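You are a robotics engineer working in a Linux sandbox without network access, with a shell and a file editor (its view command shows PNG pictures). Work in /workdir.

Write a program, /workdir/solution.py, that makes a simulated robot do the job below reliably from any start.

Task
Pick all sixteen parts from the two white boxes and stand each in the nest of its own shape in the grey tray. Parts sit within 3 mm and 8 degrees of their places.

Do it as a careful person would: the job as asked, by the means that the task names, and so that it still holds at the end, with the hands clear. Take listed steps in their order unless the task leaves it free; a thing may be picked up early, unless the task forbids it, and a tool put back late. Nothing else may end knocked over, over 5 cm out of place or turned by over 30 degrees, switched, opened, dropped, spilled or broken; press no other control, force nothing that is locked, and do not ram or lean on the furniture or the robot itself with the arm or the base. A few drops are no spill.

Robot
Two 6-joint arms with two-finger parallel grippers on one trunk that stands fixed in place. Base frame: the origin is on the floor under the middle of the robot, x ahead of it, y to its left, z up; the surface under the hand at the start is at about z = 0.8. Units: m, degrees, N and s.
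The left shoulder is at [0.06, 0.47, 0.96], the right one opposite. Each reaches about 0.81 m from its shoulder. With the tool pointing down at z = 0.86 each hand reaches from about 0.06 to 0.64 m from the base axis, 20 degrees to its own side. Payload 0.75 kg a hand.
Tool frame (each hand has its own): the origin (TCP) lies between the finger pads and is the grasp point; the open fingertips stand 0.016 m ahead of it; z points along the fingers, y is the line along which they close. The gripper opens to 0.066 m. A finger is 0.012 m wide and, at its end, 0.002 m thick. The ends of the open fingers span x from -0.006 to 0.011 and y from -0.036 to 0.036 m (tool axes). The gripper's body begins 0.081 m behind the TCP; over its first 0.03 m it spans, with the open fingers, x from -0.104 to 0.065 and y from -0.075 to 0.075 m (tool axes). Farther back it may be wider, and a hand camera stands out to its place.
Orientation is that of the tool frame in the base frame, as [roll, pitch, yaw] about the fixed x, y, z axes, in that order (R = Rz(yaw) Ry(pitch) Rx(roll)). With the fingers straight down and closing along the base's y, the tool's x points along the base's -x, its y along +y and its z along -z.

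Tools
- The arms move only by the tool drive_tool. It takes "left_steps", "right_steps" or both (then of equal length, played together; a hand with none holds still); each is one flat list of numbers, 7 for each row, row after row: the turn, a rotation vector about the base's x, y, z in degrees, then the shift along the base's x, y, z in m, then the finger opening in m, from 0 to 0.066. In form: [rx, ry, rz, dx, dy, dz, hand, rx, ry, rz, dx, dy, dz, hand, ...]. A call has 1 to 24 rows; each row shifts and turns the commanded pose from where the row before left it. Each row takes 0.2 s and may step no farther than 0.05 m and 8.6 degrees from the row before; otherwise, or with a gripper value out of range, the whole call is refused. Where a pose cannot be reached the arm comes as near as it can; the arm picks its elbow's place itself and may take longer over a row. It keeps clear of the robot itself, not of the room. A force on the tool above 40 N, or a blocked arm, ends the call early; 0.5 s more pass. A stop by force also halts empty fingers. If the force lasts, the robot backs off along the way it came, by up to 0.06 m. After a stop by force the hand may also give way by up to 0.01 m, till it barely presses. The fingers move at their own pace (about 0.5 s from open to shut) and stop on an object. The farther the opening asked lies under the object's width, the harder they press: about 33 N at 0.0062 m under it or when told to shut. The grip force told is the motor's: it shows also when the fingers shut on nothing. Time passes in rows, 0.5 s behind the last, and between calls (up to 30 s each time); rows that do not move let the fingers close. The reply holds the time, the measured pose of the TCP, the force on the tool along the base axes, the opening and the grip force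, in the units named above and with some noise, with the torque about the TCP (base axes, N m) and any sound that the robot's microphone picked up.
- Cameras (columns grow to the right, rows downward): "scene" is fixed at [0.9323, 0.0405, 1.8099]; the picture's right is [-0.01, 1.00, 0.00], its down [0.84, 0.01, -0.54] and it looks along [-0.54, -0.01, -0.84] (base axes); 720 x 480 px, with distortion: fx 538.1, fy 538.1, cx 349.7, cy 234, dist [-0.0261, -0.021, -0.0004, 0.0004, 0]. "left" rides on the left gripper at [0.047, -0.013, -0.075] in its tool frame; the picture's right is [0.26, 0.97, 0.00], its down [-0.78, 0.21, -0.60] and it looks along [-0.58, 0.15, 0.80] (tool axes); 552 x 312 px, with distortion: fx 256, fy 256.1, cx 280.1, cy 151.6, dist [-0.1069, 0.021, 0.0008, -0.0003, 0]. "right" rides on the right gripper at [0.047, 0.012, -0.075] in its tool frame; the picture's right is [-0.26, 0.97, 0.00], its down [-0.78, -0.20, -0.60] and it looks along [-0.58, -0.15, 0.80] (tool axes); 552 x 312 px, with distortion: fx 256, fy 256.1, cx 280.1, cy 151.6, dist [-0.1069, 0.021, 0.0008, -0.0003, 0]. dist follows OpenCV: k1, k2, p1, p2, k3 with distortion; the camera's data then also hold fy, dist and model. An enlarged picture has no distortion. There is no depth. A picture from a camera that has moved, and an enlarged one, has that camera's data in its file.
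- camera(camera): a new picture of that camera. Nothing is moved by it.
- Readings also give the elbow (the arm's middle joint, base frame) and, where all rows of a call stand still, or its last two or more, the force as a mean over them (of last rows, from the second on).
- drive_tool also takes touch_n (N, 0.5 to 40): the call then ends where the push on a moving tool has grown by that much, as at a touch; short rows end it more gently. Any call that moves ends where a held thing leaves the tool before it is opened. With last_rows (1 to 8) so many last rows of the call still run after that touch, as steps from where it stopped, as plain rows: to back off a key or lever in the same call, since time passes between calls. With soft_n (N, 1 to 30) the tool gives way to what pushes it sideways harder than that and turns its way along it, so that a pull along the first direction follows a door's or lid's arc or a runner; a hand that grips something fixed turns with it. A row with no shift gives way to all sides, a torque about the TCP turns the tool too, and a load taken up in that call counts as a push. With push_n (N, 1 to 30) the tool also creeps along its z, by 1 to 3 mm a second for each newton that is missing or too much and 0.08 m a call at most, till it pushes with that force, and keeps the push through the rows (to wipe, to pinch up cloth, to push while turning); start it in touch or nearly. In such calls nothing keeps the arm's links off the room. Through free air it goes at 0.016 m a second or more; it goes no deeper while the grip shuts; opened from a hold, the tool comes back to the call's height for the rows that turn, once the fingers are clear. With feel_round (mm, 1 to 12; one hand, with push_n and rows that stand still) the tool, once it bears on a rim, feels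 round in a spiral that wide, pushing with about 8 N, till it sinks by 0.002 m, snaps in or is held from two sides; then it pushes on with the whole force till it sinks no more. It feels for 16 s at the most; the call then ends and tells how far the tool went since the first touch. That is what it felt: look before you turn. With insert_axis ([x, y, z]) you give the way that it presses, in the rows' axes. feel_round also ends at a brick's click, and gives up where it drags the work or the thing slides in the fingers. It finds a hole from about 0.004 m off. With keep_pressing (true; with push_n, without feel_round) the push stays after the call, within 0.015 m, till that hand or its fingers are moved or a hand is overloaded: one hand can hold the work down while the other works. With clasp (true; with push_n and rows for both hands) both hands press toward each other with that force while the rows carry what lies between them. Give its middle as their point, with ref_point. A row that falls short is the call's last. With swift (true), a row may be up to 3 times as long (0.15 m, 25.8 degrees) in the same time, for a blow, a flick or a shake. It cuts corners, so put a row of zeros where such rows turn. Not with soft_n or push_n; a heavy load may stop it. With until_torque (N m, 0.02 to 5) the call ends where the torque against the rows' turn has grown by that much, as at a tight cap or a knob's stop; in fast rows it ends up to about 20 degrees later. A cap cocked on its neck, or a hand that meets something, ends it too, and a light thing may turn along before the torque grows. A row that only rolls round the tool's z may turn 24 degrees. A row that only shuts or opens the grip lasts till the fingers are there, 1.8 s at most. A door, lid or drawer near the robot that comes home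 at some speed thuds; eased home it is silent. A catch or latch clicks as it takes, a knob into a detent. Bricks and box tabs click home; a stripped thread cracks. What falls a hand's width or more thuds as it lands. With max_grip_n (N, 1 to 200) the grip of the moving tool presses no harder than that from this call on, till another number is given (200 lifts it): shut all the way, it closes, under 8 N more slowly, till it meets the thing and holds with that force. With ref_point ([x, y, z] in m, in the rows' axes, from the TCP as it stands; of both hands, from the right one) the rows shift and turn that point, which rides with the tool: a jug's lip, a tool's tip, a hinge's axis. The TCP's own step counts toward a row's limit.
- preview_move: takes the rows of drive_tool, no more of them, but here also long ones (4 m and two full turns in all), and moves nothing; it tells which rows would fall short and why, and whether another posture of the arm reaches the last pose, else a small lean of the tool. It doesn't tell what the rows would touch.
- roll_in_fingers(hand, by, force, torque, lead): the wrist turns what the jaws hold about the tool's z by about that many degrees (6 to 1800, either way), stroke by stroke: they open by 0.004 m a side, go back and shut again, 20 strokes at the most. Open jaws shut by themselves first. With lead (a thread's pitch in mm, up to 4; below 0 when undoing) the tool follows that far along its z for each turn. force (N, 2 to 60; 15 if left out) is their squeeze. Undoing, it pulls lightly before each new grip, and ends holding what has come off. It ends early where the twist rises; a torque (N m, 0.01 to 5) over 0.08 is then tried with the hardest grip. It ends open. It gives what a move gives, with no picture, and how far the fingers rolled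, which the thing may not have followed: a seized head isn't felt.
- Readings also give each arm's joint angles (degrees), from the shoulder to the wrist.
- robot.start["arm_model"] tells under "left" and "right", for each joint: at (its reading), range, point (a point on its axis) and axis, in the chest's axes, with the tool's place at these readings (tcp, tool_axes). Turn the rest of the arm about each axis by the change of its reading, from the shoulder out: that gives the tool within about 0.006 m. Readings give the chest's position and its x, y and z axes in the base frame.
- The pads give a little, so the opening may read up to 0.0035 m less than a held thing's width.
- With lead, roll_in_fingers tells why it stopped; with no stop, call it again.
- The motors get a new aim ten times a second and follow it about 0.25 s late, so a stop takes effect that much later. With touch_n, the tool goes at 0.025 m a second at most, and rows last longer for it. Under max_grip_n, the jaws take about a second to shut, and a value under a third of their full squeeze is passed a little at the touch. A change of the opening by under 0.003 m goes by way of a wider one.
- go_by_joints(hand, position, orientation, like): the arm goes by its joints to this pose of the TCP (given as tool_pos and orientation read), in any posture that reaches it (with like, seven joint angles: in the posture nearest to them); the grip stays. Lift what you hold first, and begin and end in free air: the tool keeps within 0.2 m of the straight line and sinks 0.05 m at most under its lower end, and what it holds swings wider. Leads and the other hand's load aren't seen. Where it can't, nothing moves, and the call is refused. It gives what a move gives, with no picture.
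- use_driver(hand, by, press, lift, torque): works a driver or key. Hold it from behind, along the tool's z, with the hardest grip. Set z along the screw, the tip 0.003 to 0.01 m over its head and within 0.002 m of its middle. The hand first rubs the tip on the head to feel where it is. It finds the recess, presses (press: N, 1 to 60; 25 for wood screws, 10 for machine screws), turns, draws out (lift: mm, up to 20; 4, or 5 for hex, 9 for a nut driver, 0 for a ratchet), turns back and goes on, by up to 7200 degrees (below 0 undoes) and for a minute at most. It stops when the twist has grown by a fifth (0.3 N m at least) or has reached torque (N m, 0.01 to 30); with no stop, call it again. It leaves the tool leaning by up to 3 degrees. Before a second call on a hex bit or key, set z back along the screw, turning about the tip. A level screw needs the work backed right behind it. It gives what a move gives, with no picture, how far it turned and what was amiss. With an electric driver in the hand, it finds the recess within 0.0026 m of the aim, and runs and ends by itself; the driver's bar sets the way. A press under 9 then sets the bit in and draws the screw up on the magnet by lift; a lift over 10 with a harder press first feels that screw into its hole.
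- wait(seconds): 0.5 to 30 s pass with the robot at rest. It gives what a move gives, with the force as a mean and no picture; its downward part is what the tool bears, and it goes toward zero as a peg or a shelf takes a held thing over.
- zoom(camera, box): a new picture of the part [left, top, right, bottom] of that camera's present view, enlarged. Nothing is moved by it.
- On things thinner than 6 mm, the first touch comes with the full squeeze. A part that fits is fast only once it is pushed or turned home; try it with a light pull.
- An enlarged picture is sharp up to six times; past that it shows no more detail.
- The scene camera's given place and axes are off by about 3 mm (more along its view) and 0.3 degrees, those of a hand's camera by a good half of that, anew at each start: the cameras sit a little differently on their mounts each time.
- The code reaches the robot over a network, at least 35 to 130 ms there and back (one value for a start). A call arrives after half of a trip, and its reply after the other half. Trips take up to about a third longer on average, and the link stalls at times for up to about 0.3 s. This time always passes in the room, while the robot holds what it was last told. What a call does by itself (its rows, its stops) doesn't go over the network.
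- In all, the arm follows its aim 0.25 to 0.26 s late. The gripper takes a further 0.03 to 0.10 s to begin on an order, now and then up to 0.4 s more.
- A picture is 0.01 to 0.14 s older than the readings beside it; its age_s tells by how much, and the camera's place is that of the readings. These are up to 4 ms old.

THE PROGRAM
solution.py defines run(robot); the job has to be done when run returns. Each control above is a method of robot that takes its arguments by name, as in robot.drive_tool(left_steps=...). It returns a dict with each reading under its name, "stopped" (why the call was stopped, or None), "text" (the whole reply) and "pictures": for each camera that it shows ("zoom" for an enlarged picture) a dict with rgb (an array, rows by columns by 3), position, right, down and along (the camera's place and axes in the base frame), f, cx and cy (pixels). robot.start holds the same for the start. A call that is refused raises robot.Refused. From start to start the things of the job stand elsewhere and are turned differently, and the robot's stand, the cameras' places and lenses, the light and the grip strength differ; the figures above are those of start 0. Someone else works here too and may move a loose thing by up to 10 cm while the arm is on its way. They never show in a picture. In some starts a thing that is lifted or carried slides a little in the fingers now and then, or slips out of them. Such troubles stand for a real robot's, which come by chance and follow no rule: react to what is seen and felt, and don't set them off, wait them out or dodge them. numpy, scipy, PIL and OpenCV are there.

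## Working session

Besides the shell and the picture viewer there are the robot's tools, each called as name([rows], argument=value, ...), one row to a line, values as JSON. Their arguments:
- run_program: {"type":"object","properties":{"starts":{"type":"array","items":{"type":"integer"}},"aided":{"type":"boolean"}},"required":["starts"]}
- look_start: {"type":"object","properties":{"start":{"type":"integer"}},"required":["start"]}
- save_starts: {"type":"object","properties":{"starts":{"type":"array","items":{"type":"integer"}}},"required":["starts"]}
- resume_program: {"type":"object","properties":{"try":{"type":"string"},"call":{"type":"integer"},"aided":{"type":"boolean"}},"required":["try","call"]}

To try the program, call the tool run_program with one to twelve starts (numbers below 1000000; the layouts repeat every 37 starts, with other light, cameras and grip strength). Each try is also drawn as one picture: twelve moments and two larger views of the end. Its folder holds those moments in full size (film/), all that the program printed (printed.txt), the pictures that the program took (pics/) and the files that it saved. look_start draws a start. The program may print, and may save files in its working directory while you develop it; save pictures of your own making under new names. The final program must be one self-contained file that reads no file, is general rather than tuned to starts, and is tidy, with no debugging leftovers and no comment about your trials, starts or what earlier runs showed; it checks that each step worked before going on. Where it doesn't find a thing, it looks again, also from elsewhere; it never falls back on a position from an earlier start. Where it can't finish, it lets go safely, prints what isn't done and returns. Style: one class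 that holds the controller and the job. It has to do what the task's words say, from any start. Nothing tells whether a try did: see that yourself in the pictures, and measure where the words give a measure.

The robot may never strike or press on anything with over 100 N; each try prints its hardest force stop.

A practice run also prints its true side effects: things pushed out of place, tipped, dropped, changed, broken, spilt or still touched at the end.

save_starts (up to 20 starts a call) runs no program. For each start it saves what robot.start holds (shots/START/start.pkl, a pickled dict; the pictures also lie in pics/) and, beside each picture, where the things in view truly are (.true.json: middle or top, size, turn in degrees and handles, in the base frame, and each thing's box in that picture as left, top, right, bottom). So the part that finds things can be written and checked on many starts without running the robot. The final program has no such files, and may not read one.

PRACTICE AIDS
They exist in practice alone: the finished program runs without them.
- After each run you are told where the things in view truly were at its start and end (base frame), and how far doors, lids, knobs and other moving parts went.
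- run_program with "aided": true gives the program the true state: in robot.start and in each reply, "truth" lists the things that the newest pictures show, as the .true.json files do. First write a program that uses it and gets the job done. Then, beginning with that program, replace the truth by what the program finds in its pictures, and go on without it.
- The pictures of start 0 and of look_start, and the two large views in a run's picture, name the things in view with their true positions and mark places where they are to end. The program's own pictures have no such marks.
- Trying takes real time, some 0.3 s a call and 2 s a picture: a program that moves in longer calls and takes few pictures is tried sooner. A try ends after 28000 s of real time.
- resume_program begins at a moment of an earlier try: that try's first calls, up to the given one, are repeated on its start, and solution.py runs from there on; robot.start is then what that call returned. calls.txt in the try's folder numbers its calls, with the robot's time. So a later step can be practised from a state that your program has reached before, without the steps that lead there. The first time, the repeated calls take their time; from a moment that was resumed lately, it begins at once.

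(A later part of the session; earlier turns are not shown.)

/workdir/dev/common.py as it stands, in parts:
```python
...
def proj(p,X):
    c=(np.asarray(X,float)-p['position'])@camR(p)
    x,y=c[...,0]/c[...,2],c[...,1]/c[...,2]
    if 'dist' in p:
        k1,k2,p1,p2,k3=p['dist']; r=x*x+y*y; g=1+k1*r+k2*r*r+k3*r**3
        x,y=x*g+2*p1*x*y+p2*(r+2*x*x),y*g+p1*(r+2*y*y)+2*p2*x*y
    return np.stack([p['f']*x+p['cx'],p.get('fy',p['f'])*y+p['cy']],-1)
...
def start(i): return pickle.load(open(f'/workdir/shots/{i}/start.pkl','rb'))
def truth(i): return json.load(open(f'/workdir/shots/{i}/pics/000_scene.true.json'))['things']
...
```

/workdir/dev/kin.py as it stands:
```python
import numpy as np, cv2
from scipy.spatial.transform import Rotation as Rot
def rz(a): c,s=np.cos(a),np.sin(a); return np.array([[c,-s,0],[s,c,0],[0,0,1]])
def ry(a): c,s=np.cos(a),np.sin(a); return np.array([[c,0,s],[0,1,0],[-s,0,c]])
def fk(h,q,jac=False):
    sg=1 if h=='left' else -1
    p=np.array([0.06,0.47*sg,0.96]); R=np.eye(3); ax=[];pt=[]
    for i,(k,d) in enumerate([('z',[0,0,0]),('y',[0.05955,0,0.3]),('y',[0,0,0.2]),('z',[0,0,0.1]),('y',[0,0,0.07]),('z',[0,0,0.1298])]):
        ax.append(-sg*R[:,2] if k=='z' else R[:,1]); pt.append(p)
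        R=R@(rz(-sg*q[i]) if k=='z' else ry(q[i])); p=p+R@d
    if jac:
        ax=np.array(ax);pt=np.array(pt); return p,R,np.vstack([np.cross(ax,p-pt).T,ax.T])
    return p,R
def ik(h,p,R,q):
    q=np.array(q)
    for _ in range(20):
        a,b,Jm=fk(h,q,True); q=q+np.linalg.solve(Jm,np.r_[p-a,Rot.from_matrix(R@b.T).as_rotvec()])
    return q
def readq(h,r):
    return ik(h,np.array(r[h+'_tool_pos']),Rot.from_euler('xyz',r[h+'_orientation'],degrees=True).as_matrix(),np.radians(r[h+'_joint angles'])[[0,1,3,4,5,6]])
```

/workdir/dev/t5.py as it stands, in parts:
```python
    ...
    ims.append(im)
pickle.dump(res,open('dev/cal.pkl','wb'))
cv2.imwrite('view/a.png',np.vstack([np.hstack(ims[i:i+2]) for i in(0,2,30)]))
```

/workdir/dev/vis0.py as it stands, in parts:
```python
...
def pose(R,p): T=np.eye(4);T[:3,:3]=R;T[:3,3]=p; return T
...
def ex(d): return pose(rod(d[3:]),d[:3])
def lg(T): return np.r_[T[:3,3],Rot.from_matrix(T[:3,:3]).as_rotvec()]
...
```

```bash
cd /workdir; cat > dev/t6.py <<'E'
from vis0 import *
from scipy.optimize import least_squares
res=pickle.load(open('dev/cal.pkl','rb'))
def model(h,q,x):
    p,R,Jm=fk(h,q,True)
    lev=-Jm[2]  # gravity lever of TCP
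    q=q+x[:6]+x[18:24]*lev
    return ex(x[12:18])@pose(*fk(h,q)[::-1])@ex(x[6:12])
for h in('left','right'):
    D=[r for r in res if r[0]==h and r[3]>130]
    for name,on in(('off',[0]),('off+tool',[0,1]),('off+grav',[0,3]),('off+tool+grav',[0,1,3]),('all',[0,1,2,3])):
        sig=np.r_[[.04]*6,[.003]*3+[.005]*3,[.002]*3+[.003]*3,[.03]*6]*np.repeat([1 if i in on else 1e-3 for i in range(4)],6)
        def f(z):
            return np.r_[np.concatenate([np.r_[(model(h,q,z*sig)-G)[:3,3]/5e-4,lg(model(h,q,z*sig)@np.linalg.inv(G))[3:]/0.003] for _,q,G,n in D]),z]
        z=least_squares(f,np.zeros(24)).x; r=f(z)[:-24].reshape(-1,6)*([.5]*3+[.17]*3); x=z*sig
        print(h,name,'rms',r.std(0),'off',np.degrees(x[:6]),'tool',x[6:9]*1e3,np.degrees(x[9:12]),'grav',np.degrees(x[18:]))
E
python3 dev/t6.py
```

```text
left off rms [1.46 1.3  1.53 0.4  0.46 0.23] off [ 0.23 -1.04  1.72  0.31 -2.01 -3.25] tool [ 0. -0. -0.] [-0. -0.  0.] grav [ 0. -0.  0.  0. -0.  0.]
left off+tool rms [0.9  0.81 1.63 0.31 0.46 0.23] off [ 0.21 -0.64  1.28  0.45 -1.81 -3.25] tool [ 1.17 -0.43 -1.71] [-0.4  -0.16  0.05] grav [ 0. -0. -0.  0. -0.  0.]
left off+grav rms [1.28 1.15 1.59 0.44 0.46 0.22] off [ 0.23 -0.4   1.55  0.35 -1.95 -3.24] tool [ 0. -0. -0.] [-0. -0.  0.] grav [ 0.   -1.11  0.3   2.42 -0.33  0.  ]
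left off+tool+grav rms [0.88 0.82 1.6  0.3  0.44 0.23] off [ 0.22  0.33  1.38  0.43 -1.8  -3.23] tool [ 1.13 -0.39 -2.21] [-0.4  -0.19  0.05] grav [ 0.   -1.68 -0.39  0.07 -0.93  0.  ]
left all rms [0.68 0.46 1.26 0.26 0.41 0.26] off [-0.5   2.26 -0.55  0.74 -1.88 -3.86] tool [ 0.56  0.06 -3.44] [-0.05 -0.09  0.06] grav [-0.   -3.07  2.58 -2.08 -2.64  0.  ]
right off rms [1.26 1.08 1.03 0.26 0.31 0.24] off [ 1.54  0.21 -0.42 -3.22 -0.48  1.  ] tool [-0. -0.  0.] [0. 0. 0.] grav [ 0.  0.  0. -0.  0.  0.]
right off+tool rms [0.74 0.52 0.83 0.24 0.31 0.22] off [ 1.45  0.16  0.09 -3.19 -0.86  0.87] tool [-2.38 -0.16 -1.79] [ 0.15 -0.04  0.01] grav [-0.  0.  0. -0.  0.  0.]
right off+grav rms [1.16 1.06 0.95 0.26 0.33 0.22] off [ 1.54 -0.22 -0.2  -3.27 -0.53  1.  ] tool [-0. -0.  0.] [0. 0. 0.] grav [ 0.    0.88 -0.6  -2.72  0.96  0.  ]
right off+tool+grav rms [0.74 0.52 0.8  0.24 0.32 0.22] off [ 1.45 -0.12  0.09 -3.2  -0.87  0.88] tool [-2.36 -0.16 -1.72] [ 0.14 -0.03  0.01] grav [ 0.    0.56  0.04 -0.26  0.09  0.  ]
right all rms [0.69 0.52 0.71 0.25 0.3  0.22] off [ 1.08  0.    0.09 -3.04 -0.83  0.58] tool [-2.34 -0.16 -2.11] [ 0.01 -0.04  0.01] grav [-0.    0.29 -0.05 -0.29  0.29  0.  ]
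```

```bash
cd /workdir; cp dev/kin.py solution.py; cat >> solution.py <<'E'
import pickle
def run(robot):
    out=[]; pics=[]; H=('left','right')
    Q={h:readq(h,robot.start) for h in H}
    def go(T,tag,n=None,w=0.066):
        n=n or max(int(np.abs(T[h]-Q[h]).max()/np.radians(4))+1 for h in T)
        rows={}
        for h in T:
            P=[fk(h,Q[h]+(T[h]-Q[h])*i/n) for i in range(n+1)]
            rows[h]=[[*Rot.from_matrix(b[1]@a[1].T).as_rotvec(degrees=True),*(b[0]-a[0]),w] for a,b in zip(P,P[1:])]
        for i in range(0,n,24):
            r=robot.drive_tool(**{h+'_steps':[float(x) for x in np.ravel(rows[h][i:i+24])] for h in T})
        Q.update(T); out.append((tag,dict(Q),r)); return r
    q0=np.radians([25,35,60,0,80,10.])
    go({h:q0 for h in H},'go')
    for jl,jr in((4,2),(1,0)):
        for s in list(range(1,21))+list(range(19,-11,-1))+[0]:
            a=q0.copy(); a[jl]+=np.radians(0.1)*s; b=q0.copy(); b[jr]+=np.radians(0.1 if jr else 0.04)*s
            go({'left':a,'right':b},f'j{jl}{jr}')
    go({'right':np.radians([0,-10,100,0,80,0])},'go')
    sc=robot.start['pictures']['scene']; P=np.array([0.5,-0.06,1.02])
    v=P+[0,.08,0]-sc['position']; v/=np.linalg.norm(v); z=np.array([0,-1.,0]); z-=v*(z@v); z/=np.linalg.norm(z)
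    R0=np.stack([np.cross(v,z),v,z],1)
    q=ik('left',P,R0,np.radians([35,40,60,90,50,0])); q[5]=(q[5]+np.pi)%(2*np.pi)-np.pi; print(np.degrees(q))
    go({'left':np.radians([25,15,60,0,80,10.])},'go')
    for a,w in((0,0.066),(90,0.066),(90,0.026),(180,0.026),(-90,0.026)):
        qq=q.copy(); qq[5]=(q[5]+np.radians(a)+np.pi)%(2*np.pi)-np.pi
        if abs(qq[5])>3: continue
        r=go({'left':qq},'show',w=w); r=go({'left':qq},'show',n=3,w=w)
        c=P+[0,.11,0]-sc['position']; u=sc['cx']+sc['f']*(c@sc['right'])/(c@sc['along']); vv=sc['cy']+sc['f']*(c@sc['down'])/(c@sc['along'])
        pics.append((r,robot.zoom(camera='scene',box=[u-96,vv-64,u+96,vv+80]),robot.camera(camera='left')))
    pickle.dump((robot.start,out,pics),open('out.pkl','wb'))
E
```

```text
(no output)
```

run_program(starts=[7], aided=true)

```text
start 7: the program ran to its end; ended at 136 s after 127 calls; force stops 0; side effects: none; picture: runs/007_start7/film.png
truly, at the start (base frame, m): grey nest tray middle [0.468, -0.058, 0.811], turned -92.0 degrees; hex spacer middle [0.541, -0.401, 0.822], turned 28.0 degrees; hex spacer middle [0.393, 0.433, 0.818], turned -57.0 degrees; hex spacer middle [0.324, 0.274, 0.818], turned 27.0 degrees; round billet middle [0.456, 0.337, 0.823], turned -167.0 degrees; round billet middle [0.559, 0.434, 0.819], turned 103.0 degrees; guide pin middle [0.346, 0.179, 0.821], turned -84.0 degrees; guide pin middle [0.342, 0.083, 0.821], turned 21.0 degrees; square block middle [0.627, -0.284, 0.82], turned -1.0 degrees; square block middle [0.332, -0.489, 0.82], turned -96.0 degrees; corner stop middle [0.518, 0.336, 0.822], turned 39.0 degrees; corner stop middle [0.395, -0.419, 0.822], turned 176.0 degrees; clamp wedge middle [0.516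, 0.275, 0.822], turned 90.0 degrees; clamp wedge middle [0.397, -0.299, 0.822], turned 23.0 degrees; feed cam middle [0.331, -0.178, 0.818], turned -106.0 degrees; feed cam middle [0.33, -0.323, 0.818], turned 25.0 degrees
truly, at the end (base frame, m): grey nest tray middle [0.468, -0.058, 0.811], turned -92.0 degrees; hex spacer middle [0.541, -0.401, 0.822], turned 28.0 degrees; hex spacer middle [0.393, 0.433, 0.818], turned -57.0 degrees; hex spacer middle [0.324, 0.274, 0.818], turned 27.0 degrees; round billet middle [0.456, 0.337, 0.823], turned -167.0 degrees; round billet middle [0.559, 0.434, 0.819], turned 103.0 degrees; guide pin middle [0.346, 0.179, 0.821], turned -84.0 degrees; square block middle [0.627, -0.284, 0.82], turned -1.0 degrees; square block middle [0.332, -0.489, 0.82], turned -96.0 degrees; corner stop middle [0.518, 0.336, 0.822], turned 39.0 degrees; corner stop middle [0.395, -0.419, 0.822], turned 176.0 degrees; clamp wedge middle [0.516, 0.275, 0.822], turned 90.0 degrees; clamp wedge middle [0.397, -0.299, 0.822], turned 23.0 degrees; feed cam middle [0.331, -0.178, 0.818], turned -106.0 degrees; feed cam middle [0.33, -0.323, 0.818], turned 25.0 degrees; pusher head middle [0.496, -0.537, 0.822], turned -93.0 degrees
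[36.0134826  51.13779378 51.05063599 91.24912555 58.32443938 30.6279001 ]
```

```bash
cd /workdir; cat > dev/t4.py <<'E'
from vis0 import *
s,o,pics=pickle.load(open('runs/007_start7/out.pkl','rb'))
q0=np.radians([25,35,60,0,80,10.])
rows={}
for tag,Q,r in o:
    if tag[0]=='j':
        for h,j in(('left',int(tag[1])),('right',int(tag[2]))):
            rows.setdefault(j,[]).append(int(round(100*np.degrees(readq(h,r)-q0)[j])))
for j,v in rows.items(): print(j,*v[:20],'|',*v[20:])
ims=[]
for r,z,c in pics:
    p=z['pictures']['zoom']; t,R=fk('left',readq('left',r)); v=p['along']@R; k=0 if abs(v[1])>abs(v[0]) else 1
    res=0.0004; a,b=np.meshgrid(np.arange(-.24,.04,res),np.arange(-.12,.10,res))
    uv=proj(p,t+a[...,None]*R[:,2]+b[...,None]*R[:,k]).astype(np.float32)
    im=cv2.remap(p['rgb'],uv,None,cv2.INTER_LINEAR)[:,:,::-1]; im=(255*(im/255.)**.55).astype(np.uint8)
    for x in range(0,700,50): im[::3,x]=(0,255,0); cv2.putText(im,str(int(x*.4-240)),(x+2,12),0,.4,(0,255,255))
    for y in range(0,550,50): im[y,::3]=(0,255,0); cv2.putText(im,'xy'[k]+str(int(y*.4-120)),(2,y-2),0,.4,(0,255,255))
    ims.append(im); print(v,r['left_width'])
    print(set((t['name'],tuple(t['size'])) for t in c['truth']+z['truth'])-set((t['name'],tuple(t['size'])) for t in truth(0)))
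cv2.imwrite('view/a.png',np.vstack([np.hstack(ims[:2]),np.hstack(ims[-2:])]))
E
python3 dev/t4.py
```

```text
4 2 13 37 40 41 41 37 89 110 111 109 103 118 117 105 117 110 151 164 166 | 170 200 189 193 194 202 206 193 134 136 113 112 112 103 103 57 56 56 56 57 57 45 50 -54 -38 -39 -40 -53 -51 -51 -19
2 149 131 124 124 128 120 134 130 172 176 177 171 188 187 193 186 246 258 303 304 | 303 279 271 241 221 224 219 192 191 136 142 131 126 103 89 91 89 98 100 100 94 87 54 32 32 4 -44 -47 -69 -109 36
1 -3 4 4 6 4 13 8 9 12 25 55 54 55 61 61 98 114 117 125 129 | 130 128 130 130 132 134 134 133 133 128 133 133 130 124 124 125 116 115 112 116 109 106 100 58 49 48 45 43 33 42 38
0 -31 -31 -29 -13 -13 -12 -12 -11 -10 3 3 4 12 16 16 18 35 36 41 41 | 42 40 39 39 39 38 39 38 33 32 26 20 17 16 10 10 9 -3 -3 -1 -2 -7 -23 -24 -23 -25 -25 -36 -36 -37 -30
[0.02 1.   0.08] 0.066
set()
[-0.99  0.02  0.11] 0.066
set()
[-0.99  0.02  0.11] 0.0258
set()
[-0.01 -0.99  0.12] 0.0258
set()
[ 1.   -0.02  0.09] 0.0258
set()
```

View /workdir/view/a.png

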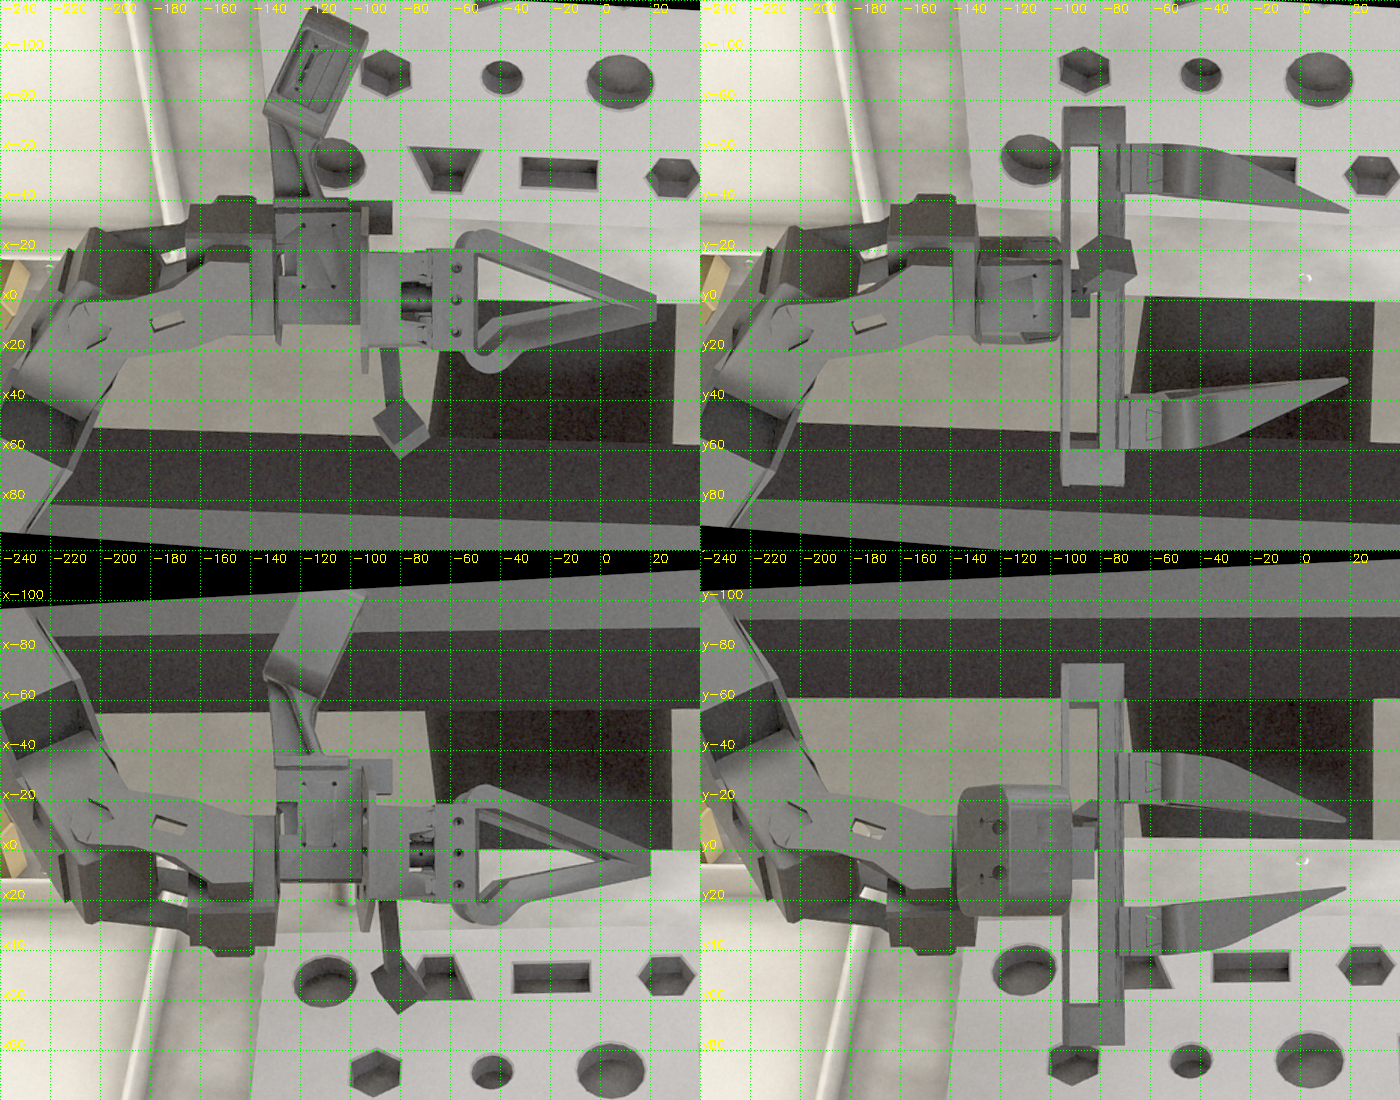

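```bash
cd /workdir; cp dev/kin.py solution.py; cat >> solution.py <<'E'
import pickle
def run(robot):
    H=('left','right')
    Q={h:readq(h,robot.start) for h in H}
    def go(T,w=0.066):
        n=max(int(np.abs(T[h]-Q[h]).max()/np.radians(4))+1 for h in T); rows={}
        for h in T:
            P=[fk(h,Q[h]+(T[h]-Q[h])*i/n) for i in range(n+1)]
            rows[h]=[[*Rot.from_matrix(b[1]@a[1].T).as_rotvec(degrees=True),*(b[0]-a[0]),w] for a,b in zip(P,P[1:])]
        for i in range(0,n,24):
            r=robot.drive_tool(**{h+'_steps':[float(x) for x in np.ravel(rows[h][i:i+24])] for h in T})
        Q.update(T); return r
    r=go({h:np.radians([0,-36,125,0,91,0]) for h in H})
    sc=robot.start['pictures']['scene']; t=np.array([x for x in robot.start['truth'] if 'tray' in x['name']][0]['centre'])
    def zoom(lo,hi):
        c=np.array([[x,y,z] for x in(lo[0],hi[0]) for y in(lo[1],hi[1]) for z in(lo[2],hi[2])])-sc['position']
        u=np.clip(sc['cx']+sc['f']*(c@sc['right'])/(c@sc['along']),0,720); v=np.clip(sc['cy']+sc['f']*(c@sc['down'])/(c@sc['along']),0,480)
        if np.ptp(u)<20 or np.ptp(v)<20: return None
        return robot.zoom(camera='scene',box=[u.min(),v.min(),u.max(),v.max()])
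    out=[]
    for x in(-0.08,0.17):
        for y in np.arange(-2.5,3)*0.21:
            if x>0 and y>0.4: pass
            c=t+[x,y,0]; out.append((c,zoom(c-[.155,.135,.011],c+[.155,.135,.035])))
    m=zoom(t+[.05,-.6,0],t+[.33,-.15,.22])
    full=robot.camera(camera='scene')
    pickle.dump((robot.start,out,m,full,robot.camera(camera='right')),open('out.pkl','wb'))
E
```

```text
(no output)
```

run_program(starts=[1,4,5,6,9,12,20,23,28,31,35,37], aided=true)

```text
start 1: the program ran to its end; ended at 5 s after 16 calls; force stops 0; side effects: none; picture: runs/008_start1/film.png
truly, at the start (base frame, m): grey nest tray middle [0.48, 0.012, 0.811], turned -84.0 degrees; hex spacer middle [0.534, -0.305, 0.822], turned -3.0 degrees; hex spacer middle [0.382, 0.478, 0.818], turned 42.0 degrees; hex spacer middle [0.335, 0.214, 0.818], turned 152.0 degrees; round billet middle [0.449, 0.303, 0.823], turned 26.0 degrees; round billet middle [0.458, 0.472, 0.819], turned 152.0 degrees; guide pin middle [0.407, 0.333, 0.825], turned -95.0 degrees; guide pin middle [0.475, 0.4, 0.825], turned 47.0 degrees; square block middle [0.551, -0.485, 0.82], turned 180.0 degrees; square block middle [0.702, -0.167, 0.82], turned -110.0 degrees; corner stop middle [0.39, 0.393, 0.822], turned 15.0 degrees; corner stop middle [0.4, -0.351, 0.822], turned 125.0 degrees; clamp wedge middle [0.532, 0.251, 0.822], turned 76.0 degrees; clamp wedge middle [0.388, -0.488, 0.818], turned -56.0 degrees; feed cam middle [0.51, -0.217, 0.822], turned 86.0 degrees; feed cam middle [0.617, -0.303, 0.822], turned 87.0 degrees
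truly, at the end (base frame, m): grey nest tray middle [0.48, 0.012, 0.811], turned -84.0 degrees; hex spacer middle [0.534, -0.305, 0.822], turned -3.0 degrees; hex spacer middle [0.382, 0.478, 0.818], turned 42.0 degrees; hex spacer middle [0.335, 0.214, 0.818], turned 152.0 degrees; round billet middle [0.449, 0.303, 0.823], turned 26.0 degrees; round billet middle [0.458, 0.472, 0.819], turned 152.0 degrees; guide pin middle [0.407, 0.333, 0.825], turned -95.0 degrees; guide pin middle [0.475, 0.4, 0.825], turned 47.0 degrees; square block middle [0.551, -0.485, 0.82], turned 180.0 degrees; square block middle [0.702, -0.167, 0.82], turned -110.0 degrees; corner stop middle [0.39, 0.393, 0.822], turned 15.0 degrees; corner stop middle [0.4, -0.351, 0.822], turned 125.0 degrees; clamp wedge middle [0.532, 0.251, 0.822], turned 76.0 degrees; clamp wedge middle [0.388, -0.488, 0.818], turned -56.0 degrees; feed cam middle [0.51, -0.217, 0.822], turned 86.0 degrees; feed cam middle [0.617, -0.303, 0.822], turned 87.0 degrees

start 4: the program ran to its end; ended at 7 s after 16 calls; force stops 0; side effects: none; picture: runs/008_start4/film.png
truly, at the start (base frame, m): grey nest tray middle [0.433, -0.059, 0.811], turned -93.0 degrees; hex spacer middle [0.276, -0.25, 0.818], turned 176.0 degrees; hex spacer middle [0.359, 0.267, 0.822], turned 112.0 degrees; hex spacer middle [0.452, 0.299, 0.822], turned -42.0 degrees; round billet middle [0.339, 0.34, 0.823], turned 132.0 degrees; round billet middle [0.276, 0.26, 0.819], turned 102.0 degrees; guide pin middle [0.298, 0.158, 0.821], turned -160.0 degrees; guide pin middle [0.526, 0.328, 0.821], turned -54.0 degrees; square block middle [0.538, -0.487, 0.82], turned 159.0 degrees; square block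 middle [0.436, -0.513, 0.82], turned -26.0 degrees; corner stop middle [0.311, 0.456, 0.818], turned -58.0 degrees; corner stop middle [0.66, -0.225, 0.818], turned -75.0 degrees; clamp wedge middle [0.293, 0.025, 0.818], turned 46.0 degrees; clamp wedge middle [0.418, -0.351, 0.822], turned -57.0 degrees; feed cam middle [0.305, -0.515, 0.818], turned 103.0 degrees; feed cam middle [0.487, -0.329, 0.822], turned -93.0 degrees
truly, at the end (base frame, m): grey nest tray middle [0.433, -0.059, 0.811], turned -93.0 degrees; hex spacer middle [0.276, -0.25, 0.818], turned 176.0 degrees; hex spacer middle [0.359, 0.267, 0.822], turned 112.0 degrees; hex spacer middle [0.452, 0.299, 0.822], turned -42.0 degrees; round billet middle [0.339, 0.34, 0.823], turned 132.0 degrees; round billet middle [0.276, 0.26, 0.819], turned 102.0 degrees; guide pin middle [0.298, 0.158, 0.821], turned -160.0 degrees; guide pin middle [0.526, 0.328, 0.821], turned -54.0 degrees; square block middle [0.538, -0.487, 0.82], turned 159.0 degrees; square block middle [0.436, -0.513, 0.82], turned -26.0 degrees; corner stop middle [0.311, 0.456, 0.818], turned -58.0 degrees; corner stop middle [0.66, -0.225, 0.818], turned -75.0 degrees; clamp wedge middle [0.293, 0.025, 0.818], turned 46.0 degrees; clamp wedge middle [0.418, -0.351, 0.822], turned -57.0 degrees; feed cam middle [0.305, -0.515, 0.818], turned 103.0 degrees; feed cam middle [0.487, -0.329, 0.822], turned -93.0 degrees

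start 5: the program ran to its end; ended at 4 s after 16 calls; force stops 0; side effects: none; picture: runs/008_start5/film.png
truly, at the start (base frame, m): grey nest tray middle [0.508, -0.074, 0.811], turned -88.0 degrees; hex spacer middle [0.584, -0.416, 0.822], turned -94.0 degrees; hex spacer middle [0.373, 0.2, 0.818], turned -47.0 degrees; hex spacer middle [0.599, 0.303, 0.822], turned 21.0 degrees; round billet middle [0.374, 0.08, 0.819], turned -136.0 degrees; round billet middle [0.585, 0.375, 0.819], turned 111.0 degrees; guide pin middle [0.556, 0.308, 0.825], turned 149.0 degrees; guide pin middle [0.462, 0.266, 0.825], turned -147.0 degrees; square block middle [0.536, -0.471, 0.824], turned 151.0 degrees; square block middle [0.681, -0.382, 0.813], turned 57.0 degrees; corner stop middle [0.482, 0.397, 0.818], turned -95.0 degrees; corner stop middle [0.445, -0.469, 0.822], turned 176.0 degrees; clamp wedge middle [0.402, 0.38, 0.818], turned 128.0 degrees; clamp wedge middle [0.492, -0.345, 0.822], turned -120.0 degrees; feed cam middle [0.442, -0.573, 0.818], turned 38.0 degrees; feed cam middle [0.375, -0.46, 0.818], turned 67.0 degrees
truly, at the end (base frame, m): grey nest tray middle [0.508, -0.074, 0.811], turned -88.0 degrees; hex spacer middle [0.584, -0.416, 0.822], turned -94.0 degrees; hex spacer middle [0.373, 0.2, 0.818], turned -47.0 degrees; hex spacer middle [0.599, 0.303, 0.822], turned 21.0 degrees; round billet middle [0.374, 0.08, 0.819], turned -136.0 degrees; round billet middle [0.585, 0.375, 0.819], turned 111.0 degrees; guide pin middle [0.556, 0.308, 0.825], turned 149.0 degrees; guide pin middle [0.462, 0.266, 0.825], turned -147.0 degrees; square block middle [0.536, -0.471, 0.824], turned 151.0 degrees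; square block middle [0.681, -0.382, 0.813], turned 57.0 degrees; corner stop middle [0.482, 0.397, 0.818], turned -95.0 degrees; corner stop middle [0.445, -0.469, 0.822], turned 176.0 degrees; clamp wedge middle [0.402, 0.38, 0.818], turned 128.0 degrees; clamp wedge middle [0.492, -0.345, 0.822], turned -120.0 degrees; feed cam middle [0.442, -0.573, 0.818], turned 38.0 degrees; feed cam middle [0.375, -0.46, 0.818], turned 67.0 degrees

start 6: the program ran to its end; ended at 6 s after 16 calls; force stops 0; side effects: none; picture: runs/008_start6/film.png
truly, at the start (base frame, m): grey nest tray middle [0.436, -0.084, 0.811], turned -85.0 degrees; hex spacer middle [0.445, -0.593, 0.818], turned -66.0 degrees; hex spacer middle [0.447, 0.376, 0.818], turned 161.0 degrees; hex spacer middle [0.388, 0.213, 0.822], turned -55.0 degrees; round billet middle [0.286, -0.119, 0.819], turned -16.0 degrees; round billet middle [0.272, 0.197, 0.819], turned 146.0 degrees; guide pin middle [0.477, 0.171, 0.825], turned 136.0 degrees; guide pin middle [0.501, 0.133, 0.825], turned 36.0 degrees; square block middle [0.431, -0.338, 0.824], turned 156.0 degrees; square block middle [0.315, -0.591, 0.82], turned 110.0 degrees; corner stop middle [0.385, 0.287, 0.822], turned -73.0 degrees; corner stop middle [0.345, -0.469, 0.822], turned 176.0 degrees; clamp wedge middle [0.44, 0.237, 0.822], turned 119.0 degrees; clamp wedge middle [0.288, -0.26, 0.818], turned 1.0 degrees; feed cam middle [0.416, -0.527, 0.818], turned 70.0 degrees; feed cam middle [0.439, -0.397, 0.822], turned -25.0 degrees
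truly, at the end (base frame, m): grey nest tray middle [0.436, -0.084, 0.811], turned -85.0 degrees; hex spacer middle [0.445, -0.593, 0.818], turned -66.0 degrees; hex spacer middle [0.447, 0.376, 0.818], turned 161.0 degrees; hex spacer middle [0.388, 0.213, 0.822], turned -55.0 degrees; round billet middle [0.286, -0.119, 0.819], turned -16.0 degrees; round billet middle [0.272, 0.197, 0.819], turned 146.0 degrees; guide pin middle [0.477, 0.171, 0.825], turned 136.0 degrees; guide pin middle [0.501, 0.133, 0.825], turned 36.0 degrees; square block middle [0.431, -0.338, 0.824], turned 156.0 degrees; square block middle [0.315, -0.591, 0.82], turned 110.0 degrees; corner stop middle [0.385, 0.287, 0.822], turned -73.0 degrees; corner stop middle [0.345, -0.469, 0.822], turned 176.0 degrees; clamp wedge middle [0.44, 0.237, 0.822], turned 119.0 degrees; clamp wedge middle [0.288, -0.26, 0.818], turned 1.0 degrees; feed cam middle [0.416, -0.527, 0.818], turned 70.0 degrees; feed cam middle [0.439, -0.397, 0.822], turned -25.0 degrees

start 9: the program ran to its end; ended at 5 s after 16 calls; force stops 0; side effects: none; picture: runs/008_start9/film.png
truly, at the start (base frame, m): grey nest tray middle [0.476, 0.054, 0.811], turned 94.0 degrees; hex spacer middle [0.376, -0.438, 0.818], turned 71.0 degrees; hex spacer middle [0.44, 0.435, 0.822], turned -179.0 degrees; hex spacer middle [0.507, 0.339, 0.822], turned -177.0 degrees; round billet middle [0.34, 0.447, 0.819], turned 98.0 degrees; round billet middle [0.329, 0.233, 0.819], turned -11.0 degrees; guide pin middle [0.324, 0.395, 0.821], turned -125.0 degrees; guide pin middle [0.326, 0.323, 0.821], turned -145.0 degrees; square block middle [0.466, -0.163, 0.824], turned 137.0 degrees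; square block middle [0.66, -0.142, 0.82], turned -175.0 degrees; corner stop middle [0.46, 0.55, 0.818], turned 67.0 degrees; corner stop middle [0.523, -0.181, 0.822], turned -87.0 degrees; clamp wedge middle [0.334, -0.02, 0.818], turned -126.0 degrees; clamp wedge middle [0.335, -0.294, 0.818], turned -28.0 degrees; feed cam middle [0.522, -0.23, 0.822], turned 134.0 degrees; feed cam middle [0.474, -0.422, 0.818], turned 92.0 degrees
truly, at the end (base frame, m): grey nest tray middle [0.476, 0.054, 0.811], turned 94.0 degrees; hex spacer middle [0.376, -0.438, 0.818], turned 71.0 degrees; hex spacer middle [0.44, 0.435, 0.822], turned -179.0 degrees; hex spacer middle [0.507, 0.339, 0.822], turned -177.0 degrees; round billet middle [0.34, 0.447, 0.819], turned 98.0 degrees; round billet middle [0.329, 0.233, 0.819], turned -11.0 degrees; guide pin middle [0.324, 0.395, 0.821], turned -125.0 degrees; guide pin middle [0.326, 0.323, 0.821], turned -145.0 degrees; square block middle [0.466, -0.163, 0.824], turned 137.0 degrees; square block middle [0.66, -0.142, 0.82], turned -175.0 degrees; corner stop middle [0.46, 0.55, 0.818], turned 67.0 degrees; corner stop middle [0.523, -0.181, 0.822], turned -87.0 degrees; clamp wedge middle [0.334, -0.02, 0.818], turned -126.0 degrees; clamp wedge middle [0.335, -0.294, 0.818], turned -28.0 degrees; feed cam middle [0.522, -0.23, 0.822], turned 134.0 degrees; feed cam middle [0.474, -0.422, 0.818], turned 92.0 degrees

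start 12: the program ran to its end; ended at 7 s after 16 calls; force stops 0; side effects: none; picture: runs/008_start12/film.png
truly, at the start (base frame, m): grey nest tray middle [0.431, 0.132, 0.811], turned 90.0 degrees; hex spacer middle [0.279, -0.199, 0.818], turned -173.0 degrees; hex spacer middle [0.341, 0.417, 0.822], turned 112.0 degrees; hex spacer middle [0.274, 0.381, 0.818], turned 148.0 degrees; round billet middle [0.371, 0.499, 0.823], turned 105.0 degrees; round billet middle [0.307, 0.588, 0.819], turned -76.0 degrees; guide pin middle [0.453, 0.365, 0.825], turned 74.0 degrees; guide pin middle [0.485, 0.516, 0.825], turned -56.0 degrees; square block middle [0.541, -0.295, 0.82], turned 89.0 degrees; square block middle [0.299, -0.347, 0.82], turned 9.0 degrees; corner stop middle [0.366, 0.599, 0.818], turned -29.0 degrees; corner stop middle [0.326, -0.398, 0.818], turned -90.0 degrees; clamp wedge middle [0.376, 0.35, 0.822], turned -124.0 degrees; clamp wedge middle [0.415, -0.27, 0.822], turned -13.0 degrees; feed cam middle [0.483, -0.143, 0.822], turned 59.0 degrees; feed cam middle [0.632, -0.096, 0.818], turned 27.0 degrees
truly, at the end (base frame, m): grey nest tray middle [0.431, 0.132, 0.811], turned 90.0 degrees; hex spacer middle [0.279, -0.199, 0.818], turned -173.0 degrees; hex spacer middle [0.341, 0.417, 0.822], turned 112.0 degrees; hex spacer middle [0.274, 0.381, 0.818], turned 148.0 degrees; round billet middle [0.371, 0.499, 0.823], turned 105.0 degrees; round billet middle [0.307, 0.588, 0.819], turned -76.0 degrees; guide pin middle [0.453, 0.365, 0.825], turned 74.0 degrees; guide pin middle [0.485, 0.516, 0.825], turned -56.0 degrees; square block middle [0.541, -0.295, 0.82], turned 89.0 degrees; square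 block middle [0.299, -0.347, 0.82], turned 9.0 degrees; corner stop middle [0.366, 0.599, 0.818], turned -29.0 degrees; corner stop middle [0.326, -0.398, 0.818], turned -90.0 degrees; clamp wedge middle [0.376, 0.35, 0.822], turned -124.0 degrees; clamp wedge middle [0.415, -0.27, 0.822], turned -13.0 degrees; feed cam middle [0.483, -0.143, 0.822], turned 59.0 degrees; feed cam middle [0.632, -0.096, 0.818], turned 27.0 degrees

start 20: the program ran to its end; ended at 5 s after 16 calls; force stops 0; side effects: none; picture: runs/008_start20/film.png
truly, at the start (base frame, m): grey nest tray middle [0.484, 0.02, 0.811], turned -92.0 degrees; hex spacer middle [0.569, -0.442, 0.811], turned 92.0 degrees; hex spacer middle [0.513, 0.386, 0.822], turned 79.0 degrees; hex spacer middle [0.44, 0.252, 0.822], turned 127.0 degrees; round billet middle [0.543, 0.267, 0.823], turned -91.0 degrees; round billet middle [0.456, 0.522, 0.819], turned -3.0 degrees; guide pin middle [0.35, 0.063, 0.821], turned 166.0 degrees; guide pin middle [0.507, 0.495, 0.821], turned 112.0 degrees; square block middle [0.327, -0.348, 0.82], turned -4.0 degrees; square block middle [0.355, -0.14, 0.82], turned -51.0 degrees; corner stop middle [0.378, 0.529, 0.818], turned 75.0 degrees; corner stop middle [0.528, -0.246, 0.822], turned -89.0 degrees; clamp wedge middle [0.458, 0.47, 0.818], turned 92.0 degrees; clamp wedge middle [0.407, -0.333, 0.822], turned 127.0 degrees; feed cam middle [0.358, -0.474, 0.818], turned 177.0 degrees; feed cam middle [0.349, -0.061, 0.818], turned -12.0 degrees
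truly, at the end (base frame, m): grey nest tray middle [0.484, 0.02, 0.811], turned -92.0 degrees; hex spacer middle [0.569, -0.442, 0.811], turned 92.0 degrees; hex spacer middle [0.513, 0.386, 0.822], turned 79.0 degrees; hex spacer middle [0.44, 0.252, 0.822], turned 127.0 degrees; round billet middle [0.543, 0.267, 0.823], turned -91.0 degrees; round billet middle [0.456, 0.522, 0.819], turned -3.0 degrees; guide pin middle [0.35, 0.063, 0.821], turned 166.0 degrees; guide pin middle [0.507, 0.495, 0.821], turned 112.0 degrees; square block middle [0.327, -0.348, 0.82], turned -4.0 degrees; square block middle [0.355, -0.14, 0.82], turned -51.0 degrees; corner stop middle [0.378, 0.529, 0.818], turned 75.0 degrees; corner stop middle [0.528, -0.246, 0.822], turned -89.0 degrees; clamp wedge middle [0.458, 0.47, 0.818], turned 92.0 degrees; clamp wedge middle [0.407, -0.333, 0.822], turned 127.0 degrees; feed cam middle [0.358, -0.474, 0.818], turned 177.0 degrees; feed cam middle [0.349, -0.061, 0.818], turned -12.0 degrees

start 23: the program ran to its end; ended at 6 s after 16 calls; force stops 0; side effects: none; picture: runs/008_start23/film.png
truly, at the start (base frame, m): grey nest tray middle [0.483, -0.097, 0.811], turned -91.0 degrees; hex spacer middle [0.387, -0.328, 0.822], turned -39.0 degrees; hex spacer middle [0.342, 0.185, 0.818], turned -19.0 degrees; hex spacer middle [0.553, 0.381, 0.818], turned 97.0 degrees; round billet middle [0.331, 0.285, 0.819], turned 59.0 degrees; round billet middle [0.351, 0.379, 0.819], turned -71.0 degrees; guide pin middle [0.549, 0.154, 0.825], turned 4.0 degrees; guide pin middle [0.457, 0.295, 0.825], turned 82.0 degrees; square block middle [0.33, -0.354, 0.82], turned -111.0 degrees; square block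 middle [0.493, -0.532, 0.82], turned 80.0 degrees; corner stop middle [0.448, 0.399, 0.818], turned 26.0 degrees; corner stop middle [0.386, -0.596, 0.818], turned -90.0 degrees; clamp wedge middle [0.395, 0.273, 0.822], turned -98.0 degrees; clamp wedge middle [0.604, -0.379, 0.813], turned 2.0 degrees; feed cam middle [0.605, -0.488, 0.818], turned -15.0 degrees; feed cam middle [0.4, -0.482, 0.822], turned -138.0 degrees
truly, at the end (base frame, m): grey nest tray middle [0.483, -0.097, 0.811], turned -91.0 degrees; hex spacer middle [0.387, -0.328, 0.822], turned -39.0 degrees; hex spacer middle [0.342, 0.185, 0.818], turned -19.0 degrees; hex spacer middle [0.553, 0.381, 0.818], turned 97.0 degrees; round billet middle [0.331, 0.285, 0.819], turned 59.0 degrees; round billet middle [0.351, 0.379, 0.819], turned -71.0 degrees; guide pin middle [0.549, 0.154, 0.825], turned 4.0 degrees; guide pin middle [0.457, 0.295, 0.825], turned 82.0 degrees; square block middle [0.33, -0.354, 0.82], turned -111.0 degrees; square block middle [0.493, -0.532, 0.82], turned 80.0 degrees; corner stop middle [0.448, 0.399, 0.818], turned 26.0 degrees; corner stop middle [0.386, -0.596, 0.818], turned -90.0 degrees; clamp wedge middle [0.395, 0.273, 0.822], turned -98.0 degrees; clamp wedge middle [0.604, -0.379, 0.813], turned 2.0 degrees; feed cam middle [0.605, -0.488, 0.818], turned -15.0 degrees; feed cam middle [0.4, -0.482, 0.822], turned -138.0 degrees

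start 28: the program ran to its end; ended at 7 s after 16 calls; force stops 0; side effects: none; picture: runs/008_start28/film.png
truly, at the start (base frame, m): grey nest tray middle [0.38, 0.024, 0.811], turned -88.0 degrees; hex spacer middle [0.232, -0.24, 0.818], turned -156.0 degrees; hex spacer middle [0.225, 0.386, 0.818], turned 105.0 degrees; hex spacer middle [0.338, 0.25, 0.822], turned 39.0 degrees; round billet middle [0.299, 0.481, 0.819], turned 135.0 degrees; round billet middle [0.433, 0.375, 0.823], turned 156.0 degrees; guide pin middle [0.344, 0.34, 0.825], turned 157.0 degrees; guide pin middle [0.43, 0.484, 0.821], turned 176.0 degrees; square block middle [0.472, -0.423, 0.82], turned -132.0 degrees; square block middle [0.249, -0.028, 0.82], turned 95.0 degrees; corner stop middle [0.438, 0.253, 0.822], turned -25.0 degrees; corner stop middle [0.394, -0.489, 0.818], turned 139.0 degrees; clamp wedge middle [0.238, 0.132, 0.818], turned -149.0 degrees; clamp wedge middle [0.298, -0.472, 0.818], turned 137.0 degrees; feed cam middle [0.29, -0.261, 0.822], turned 11.0 degrees; feed cam middle [0.251, -0.142, 0.818], turned -180.0 degrees
truly, at the end (base frame, m): grey nest tray middle [0.38, 0.024, 0.811], turned -88.0 degrees; hex spacer middle [0.232, -0.24, 0.818], turned -156.0 degrees; hex spacer middle [0.225, 0.386, 0.818], turned 105.0 degrees; hex spacer middle [0.338, 0.25, 0.822], turned 39.0 degrees; round billet middle [0.299, 0.481, 0.819], turned 135.0 degrees; round billet middle [0.433, 0.375, 0.823], turned 156.0 degrees; guide pin middle [0.344, 0.34, 0.825], turned 157.0 degrees; guide pin middle [0.43, 0.484, 0.821], turned 176.0 degrees; square block middle [0.472, -0.423, 0.82], turned -132.0 degrees; square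 block middle [0.249, -0.028, 0.82], turned 95.0 degrees; corner stop middle [0.438, 0.253, 0.822], turned -25.0 degrees; corner stop middle [0.394, -0.489, 0.818], turned 139.0 degrees; clamp wedge middle [0.238, 0.132, 0.818], turned -149.0 degrees; clamp wedge middle [0.298, -0.472, 0.818], turned 137.0 degrees; feed cam middle [0.29, -0.261, 0.822], turned 11.0 degrees; feed cam middle [0.251, -0.142, 0.818], turned -180.0 degrees

start 31: the program ran to its end; ended at 5 s after 16 calls; force stops 0; side effects: none; picture: runs/008_start31/film.png
truly, at the start (base frame, m): grey nest tray middle [0.531, -0.09, 0.811], turned -90.0 degrees; hex spacer middle [0.376, -0.439, 0.818], turned 115.0 degrees; hex spacer middle [0.394, 0.115, 0.818], turned 176.0 degrees; hex spacer middle [0.391, 0.058, 0.818], turned -57.0 degrees; round billet middle [0.388, 0.316, 0.819], turned 107.0 degrees; round billet middle [0.564, 0.148, 0.823], turned -104.0 degrees; guide pin middle [0.626, 0.224, 0.821], turned 159.0 degrees; guide pin middle [0.484, 0.11, 0.821], turned -55.0 degrees; square block middle [0.584, -0.552, 0.82], turned -23.0 degrees; square block middle [0.573, -0.323, 0.824], turned -32.0 degrees; corner stop middle [0.537, 0.383, 0.818], turned 153.0 degrees; corner stop middle [0.515, -0.591, 0.818], turned -59.0 degrees; clamp wedge middle [0.591, 0.374, 0.818], turned 72.0 degrees; clamp wedge middle [0.428, -0.334, 0.822], turned -179.0 degrees; feed cam middle [0.403, -0.206, 0.818], turned 151.0 degrees; feed cam middle [0.567, -0.481, 0.822], turned 161.0 degrees
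truly, at the end (base frame, m): grey nest tray middle [0.531, -0.09, 0.811], turned -90.0 degrees; hex spacer middle [0.376, -0.439, 0.818], turned 115.0 degrees; hex spacer middle [0.394, 0.115, 0.818], turned 176.0 degrees; hex spacer middle [0.391, 0.058, 0.818], turned -57.0 degrees; round billet middle [0.388, 0.316, 0.819], turned 107.0 degrees; round billet middle [0.564, 0.148, 0.823], turned -104.0 degrees; guide pin middle [0.626, 0.224, 0.821], turned 159.0 degrees; guide pin middle [0.484, 0.11, 0.821], turned -55.0 degrees; square block middle [0.584, -0.552, 0.82], turned -23.0 degrees; square block middle [0.573, -0.323, 0.824], turned -32.0 degrees; corner stop middle [0.537, 0.383, 0.818], turned 153.0 degrees; corner stop middle [0.515, -0.591, 0.818], turned -59.0 degrees; clamp wedge middle [0.591, 0.374, 0.818], turned 72.0 degrees; clamp wedge middle [0.428, -0.334, 0.822], turned -179.0 degrees; feed cam middle [0.403, -0.206, 0.818], turned 151.0 degrees; feed cam middle [0.567, -0.481, 0.822], turned 161.0 degrees

start 35: the program ran to its end; ended at 6 s after 16 calls; force stops 0; side effects: none; picture: runs/008_start35/film.png
truly, at the start (base frame, m): grey nest tray middle [0.474, -0.088, 0.811], turned -93.0 degrees; hex spacer middle [0.614, -0.431, 0.824], turned 103.0 degrees; hex spacer middle [0.459, 0.237, 0.822], turned 101.0 degrees; hex spacer middle [0.341, 0.28, 0.818], turned 0.0 degrees; round billet middle [0.513, 0.139, 0.823], turned 119.0 degrees; round billet middle [0.446, 0.167, 0.823], turned 109.0 degrees; guide pin middle [0.43, 0.372, 0.821], turned 94.0 degrees; guide pin middle [0.416, 0.295, 0.825], turned -151.0 degrees; square block middle [0.536, -0.44, 0.824], turned 64.0 degrees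; square block middle [0.472, -0.402, 0.824], turned -164.0 degrees; corner stop middle [0.374, 0.17, 0.822], turned 165.0 degrees; corner stop middle [0.405, -0.447, 0.822], turned 66.0 degrees; clamp wedge middle [0.332, 0.043, 0.818], turned 28.0 degrees; clamp wedge middle [0.335, -0.173, 0.818], turned 27.0 degrees; feed cam middle [0.355, -0.556, 0.818], turned -88.0 degrees; feed cam middle [0.535, -0.547, 0.818], turned 161.0 degrees
truly, at the end (base frame, m): grey nest tray middle [0.474, -0.088, 0.811], turned -93.0 degrees; hex spacer middle [0.614, -0.431, 0.824], turned 103.0 degrees; hex spacer middle [0.459, 0.237, 0.822], turned 101.0 degrees; hex spacer middle [0.341, 0.28, 0.818], turned 0.0 degrees; round billet middle [0.513, 0.139, 0.823], turned 119.0 degrees; round billet middle [0.446, 0.167, 0.823], turned 109.0 degrees; guide pin middle [0.43, 0.372, 0.821], turned 94.0 degrees; guide pin middle [0.416, 0.295, 0.825], turned -151.0 degrees; square block middle [0.536, -0.44, 0.824], turned 64.0 degrees; square block middle [0.472, -0.402, 0.824], turned -164.0 degrees; corner stop middle [0.374, 0.17, 0.822], turned 165.0 degrees; corner stop middle [0.405, -0.447, 0.822], turned 66.0 degrees; clamp wedge middle [0.332, 0.043, 0.818], turned 28.0 degrees; clamp wedge middle [0.335, -0.173, 0.818], turned 27.0 degrees; feed cam middle [0.355, -0.556, 0.818], turned -88.0 degrees; feed cam middle [0.535, -0.547, 0.818], turned 161.0 degrees

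start 37: the program ran to its end; ended at 5 s after 16 calls; force stops 0; side effects: none; picture: runs/008_start37/film.png
truly, at the start (base frame, m): grey nest tray middle [0.41, -0.04, 0.811], turned -90.0 degrees; hex spacer middle [0.444, -0.432, 0.822], turned 63.0 degrees; hex spacer middle [0.501, 0.157, 0.818], turned 1.0 degrees; hex spacer middle [0.283, 0.022, 0.818], turned 132.0 degrees; round billet middle [0.322, 0.417, 0.819], turned -37.0 degrees; round billet middle [0.43, 0.215, 0.823], turned -26.0 degrees; guide pin middle [0.482, 0.302, 0.825], turned 102.0 degrees; guide pin middle [0.427, 0.428, 0.821], turned 121.0 degrees; square block middle [0.529, -0.355, 0.823], turned -111.0 degrees; square block middle [0.323, -0.404, 0.824], turned -173.0 degrees; corner stop middle [0.281, 0.14, 0.818], turned -83.0 degrees; corner stop middle [0.652, -0.226, 0.818], turned -17.0 degrees; clamp wedge middle [0.458, 0.479, 0.818], turned 130.0 degrees; clamp wedge middle [0.462, -0.354, 0.822], turned 64.0 degrees; feed cam middle [0.301, -0.539, 0.818], turned -80.0 degrees; feed cam middle [0.529, -0.491, 0.818], turned 86.0 degrees
truly, at the end (base frame, m): grey nest tray middle [0.41, -0.04, 0.811], turned -90.0 degrees; hex spacer middle [0.444, -0.432, 0.822], turned 63.0 degrees; hex spacer middle [0.501, 0.157, 0.818], turned 1.0 degrees; hex spacer middle [0.283, 0.022, 0.818], turned 132.0 degrees; round billet middle [0.322, 0.417, 0.819], turned -37.0 degrees; round billet middle [0.43, 0.215, 0.823], turned -26.0 degrees; guide pin middle [0.482, 0.302, 0.825], turned 102.0 degrees; guide pin middle [0.427, 0.428, 0.821], turned 121.0 degrees; square block middle [0.529, -0.355, 0.823], turned -111.0 degrees; square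 block middle [0.323, -0.404, 0.824], turned -173.0 degrees; corner stop middle [0.281, 0.14, 0.818], turned -83.0 degrees; corner stop middle [0.652, -0.226, 0.818], turned -17.0 degrees; clamp wedge middle [0.458, 0.479, 0.818], turned 130.0 degrees; clamp wedge middle [0.462, -0.354, 0.822], turned 64.0 degrees; feed cam middle [0.301, -0.539, 0.818], turned -80.0 degrees; feed cam middle [0.529, -0.491, 0.818], turned 86.0 degrees
```

```bash
cd /workdir; ls runs; cat > dev/t7.py <<'E'
from vis0 import *
import glob
ims=[]
for f in sorted(glob.glob('runs/*/out.pkl'))[4:]:
    s,o,m,full,r=pickle.load(open(f,'rb')); n=f.split('start')[1].split('/')[0]
    im=m['pictures']['zoom']['rgb'][:480,:,::-1].copy(); cv2.putText(im,n,(10,30),0,1,(0,255,255),2); ims.append(cv2.resize(im,(720,480)))
    ex_={t['name']:t for x in [m,full,r]+[z for c,z in o if z] for t in x['truth'] if t['name'] not in [a['name'] for a in truth(0)]}
    print(n,[(t['name'],t['centre'],t['size']) for t in ex_.values()])
for k in range(3): cv2.imwrite(f'view/m{k}.png',np.vstack([np.hstack(ims[4*k:4*k+2]),np.hstack(ims[4*k+2:4*k+4])]))
E
python3 dev/t7.py
```

```text
002_start1
004_start0
005_start14
006_start14
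007_start7
008_start1
008_start12
008_start20
008_start23
008_start28
008_start31
008_start35
008_start37
008_start4
008_start5
008_start6
008_start9
1 []
12 []
20 []
23 []
28 []
31 []
35 []
37 []
4 []
5 []
6 []
9 []
```

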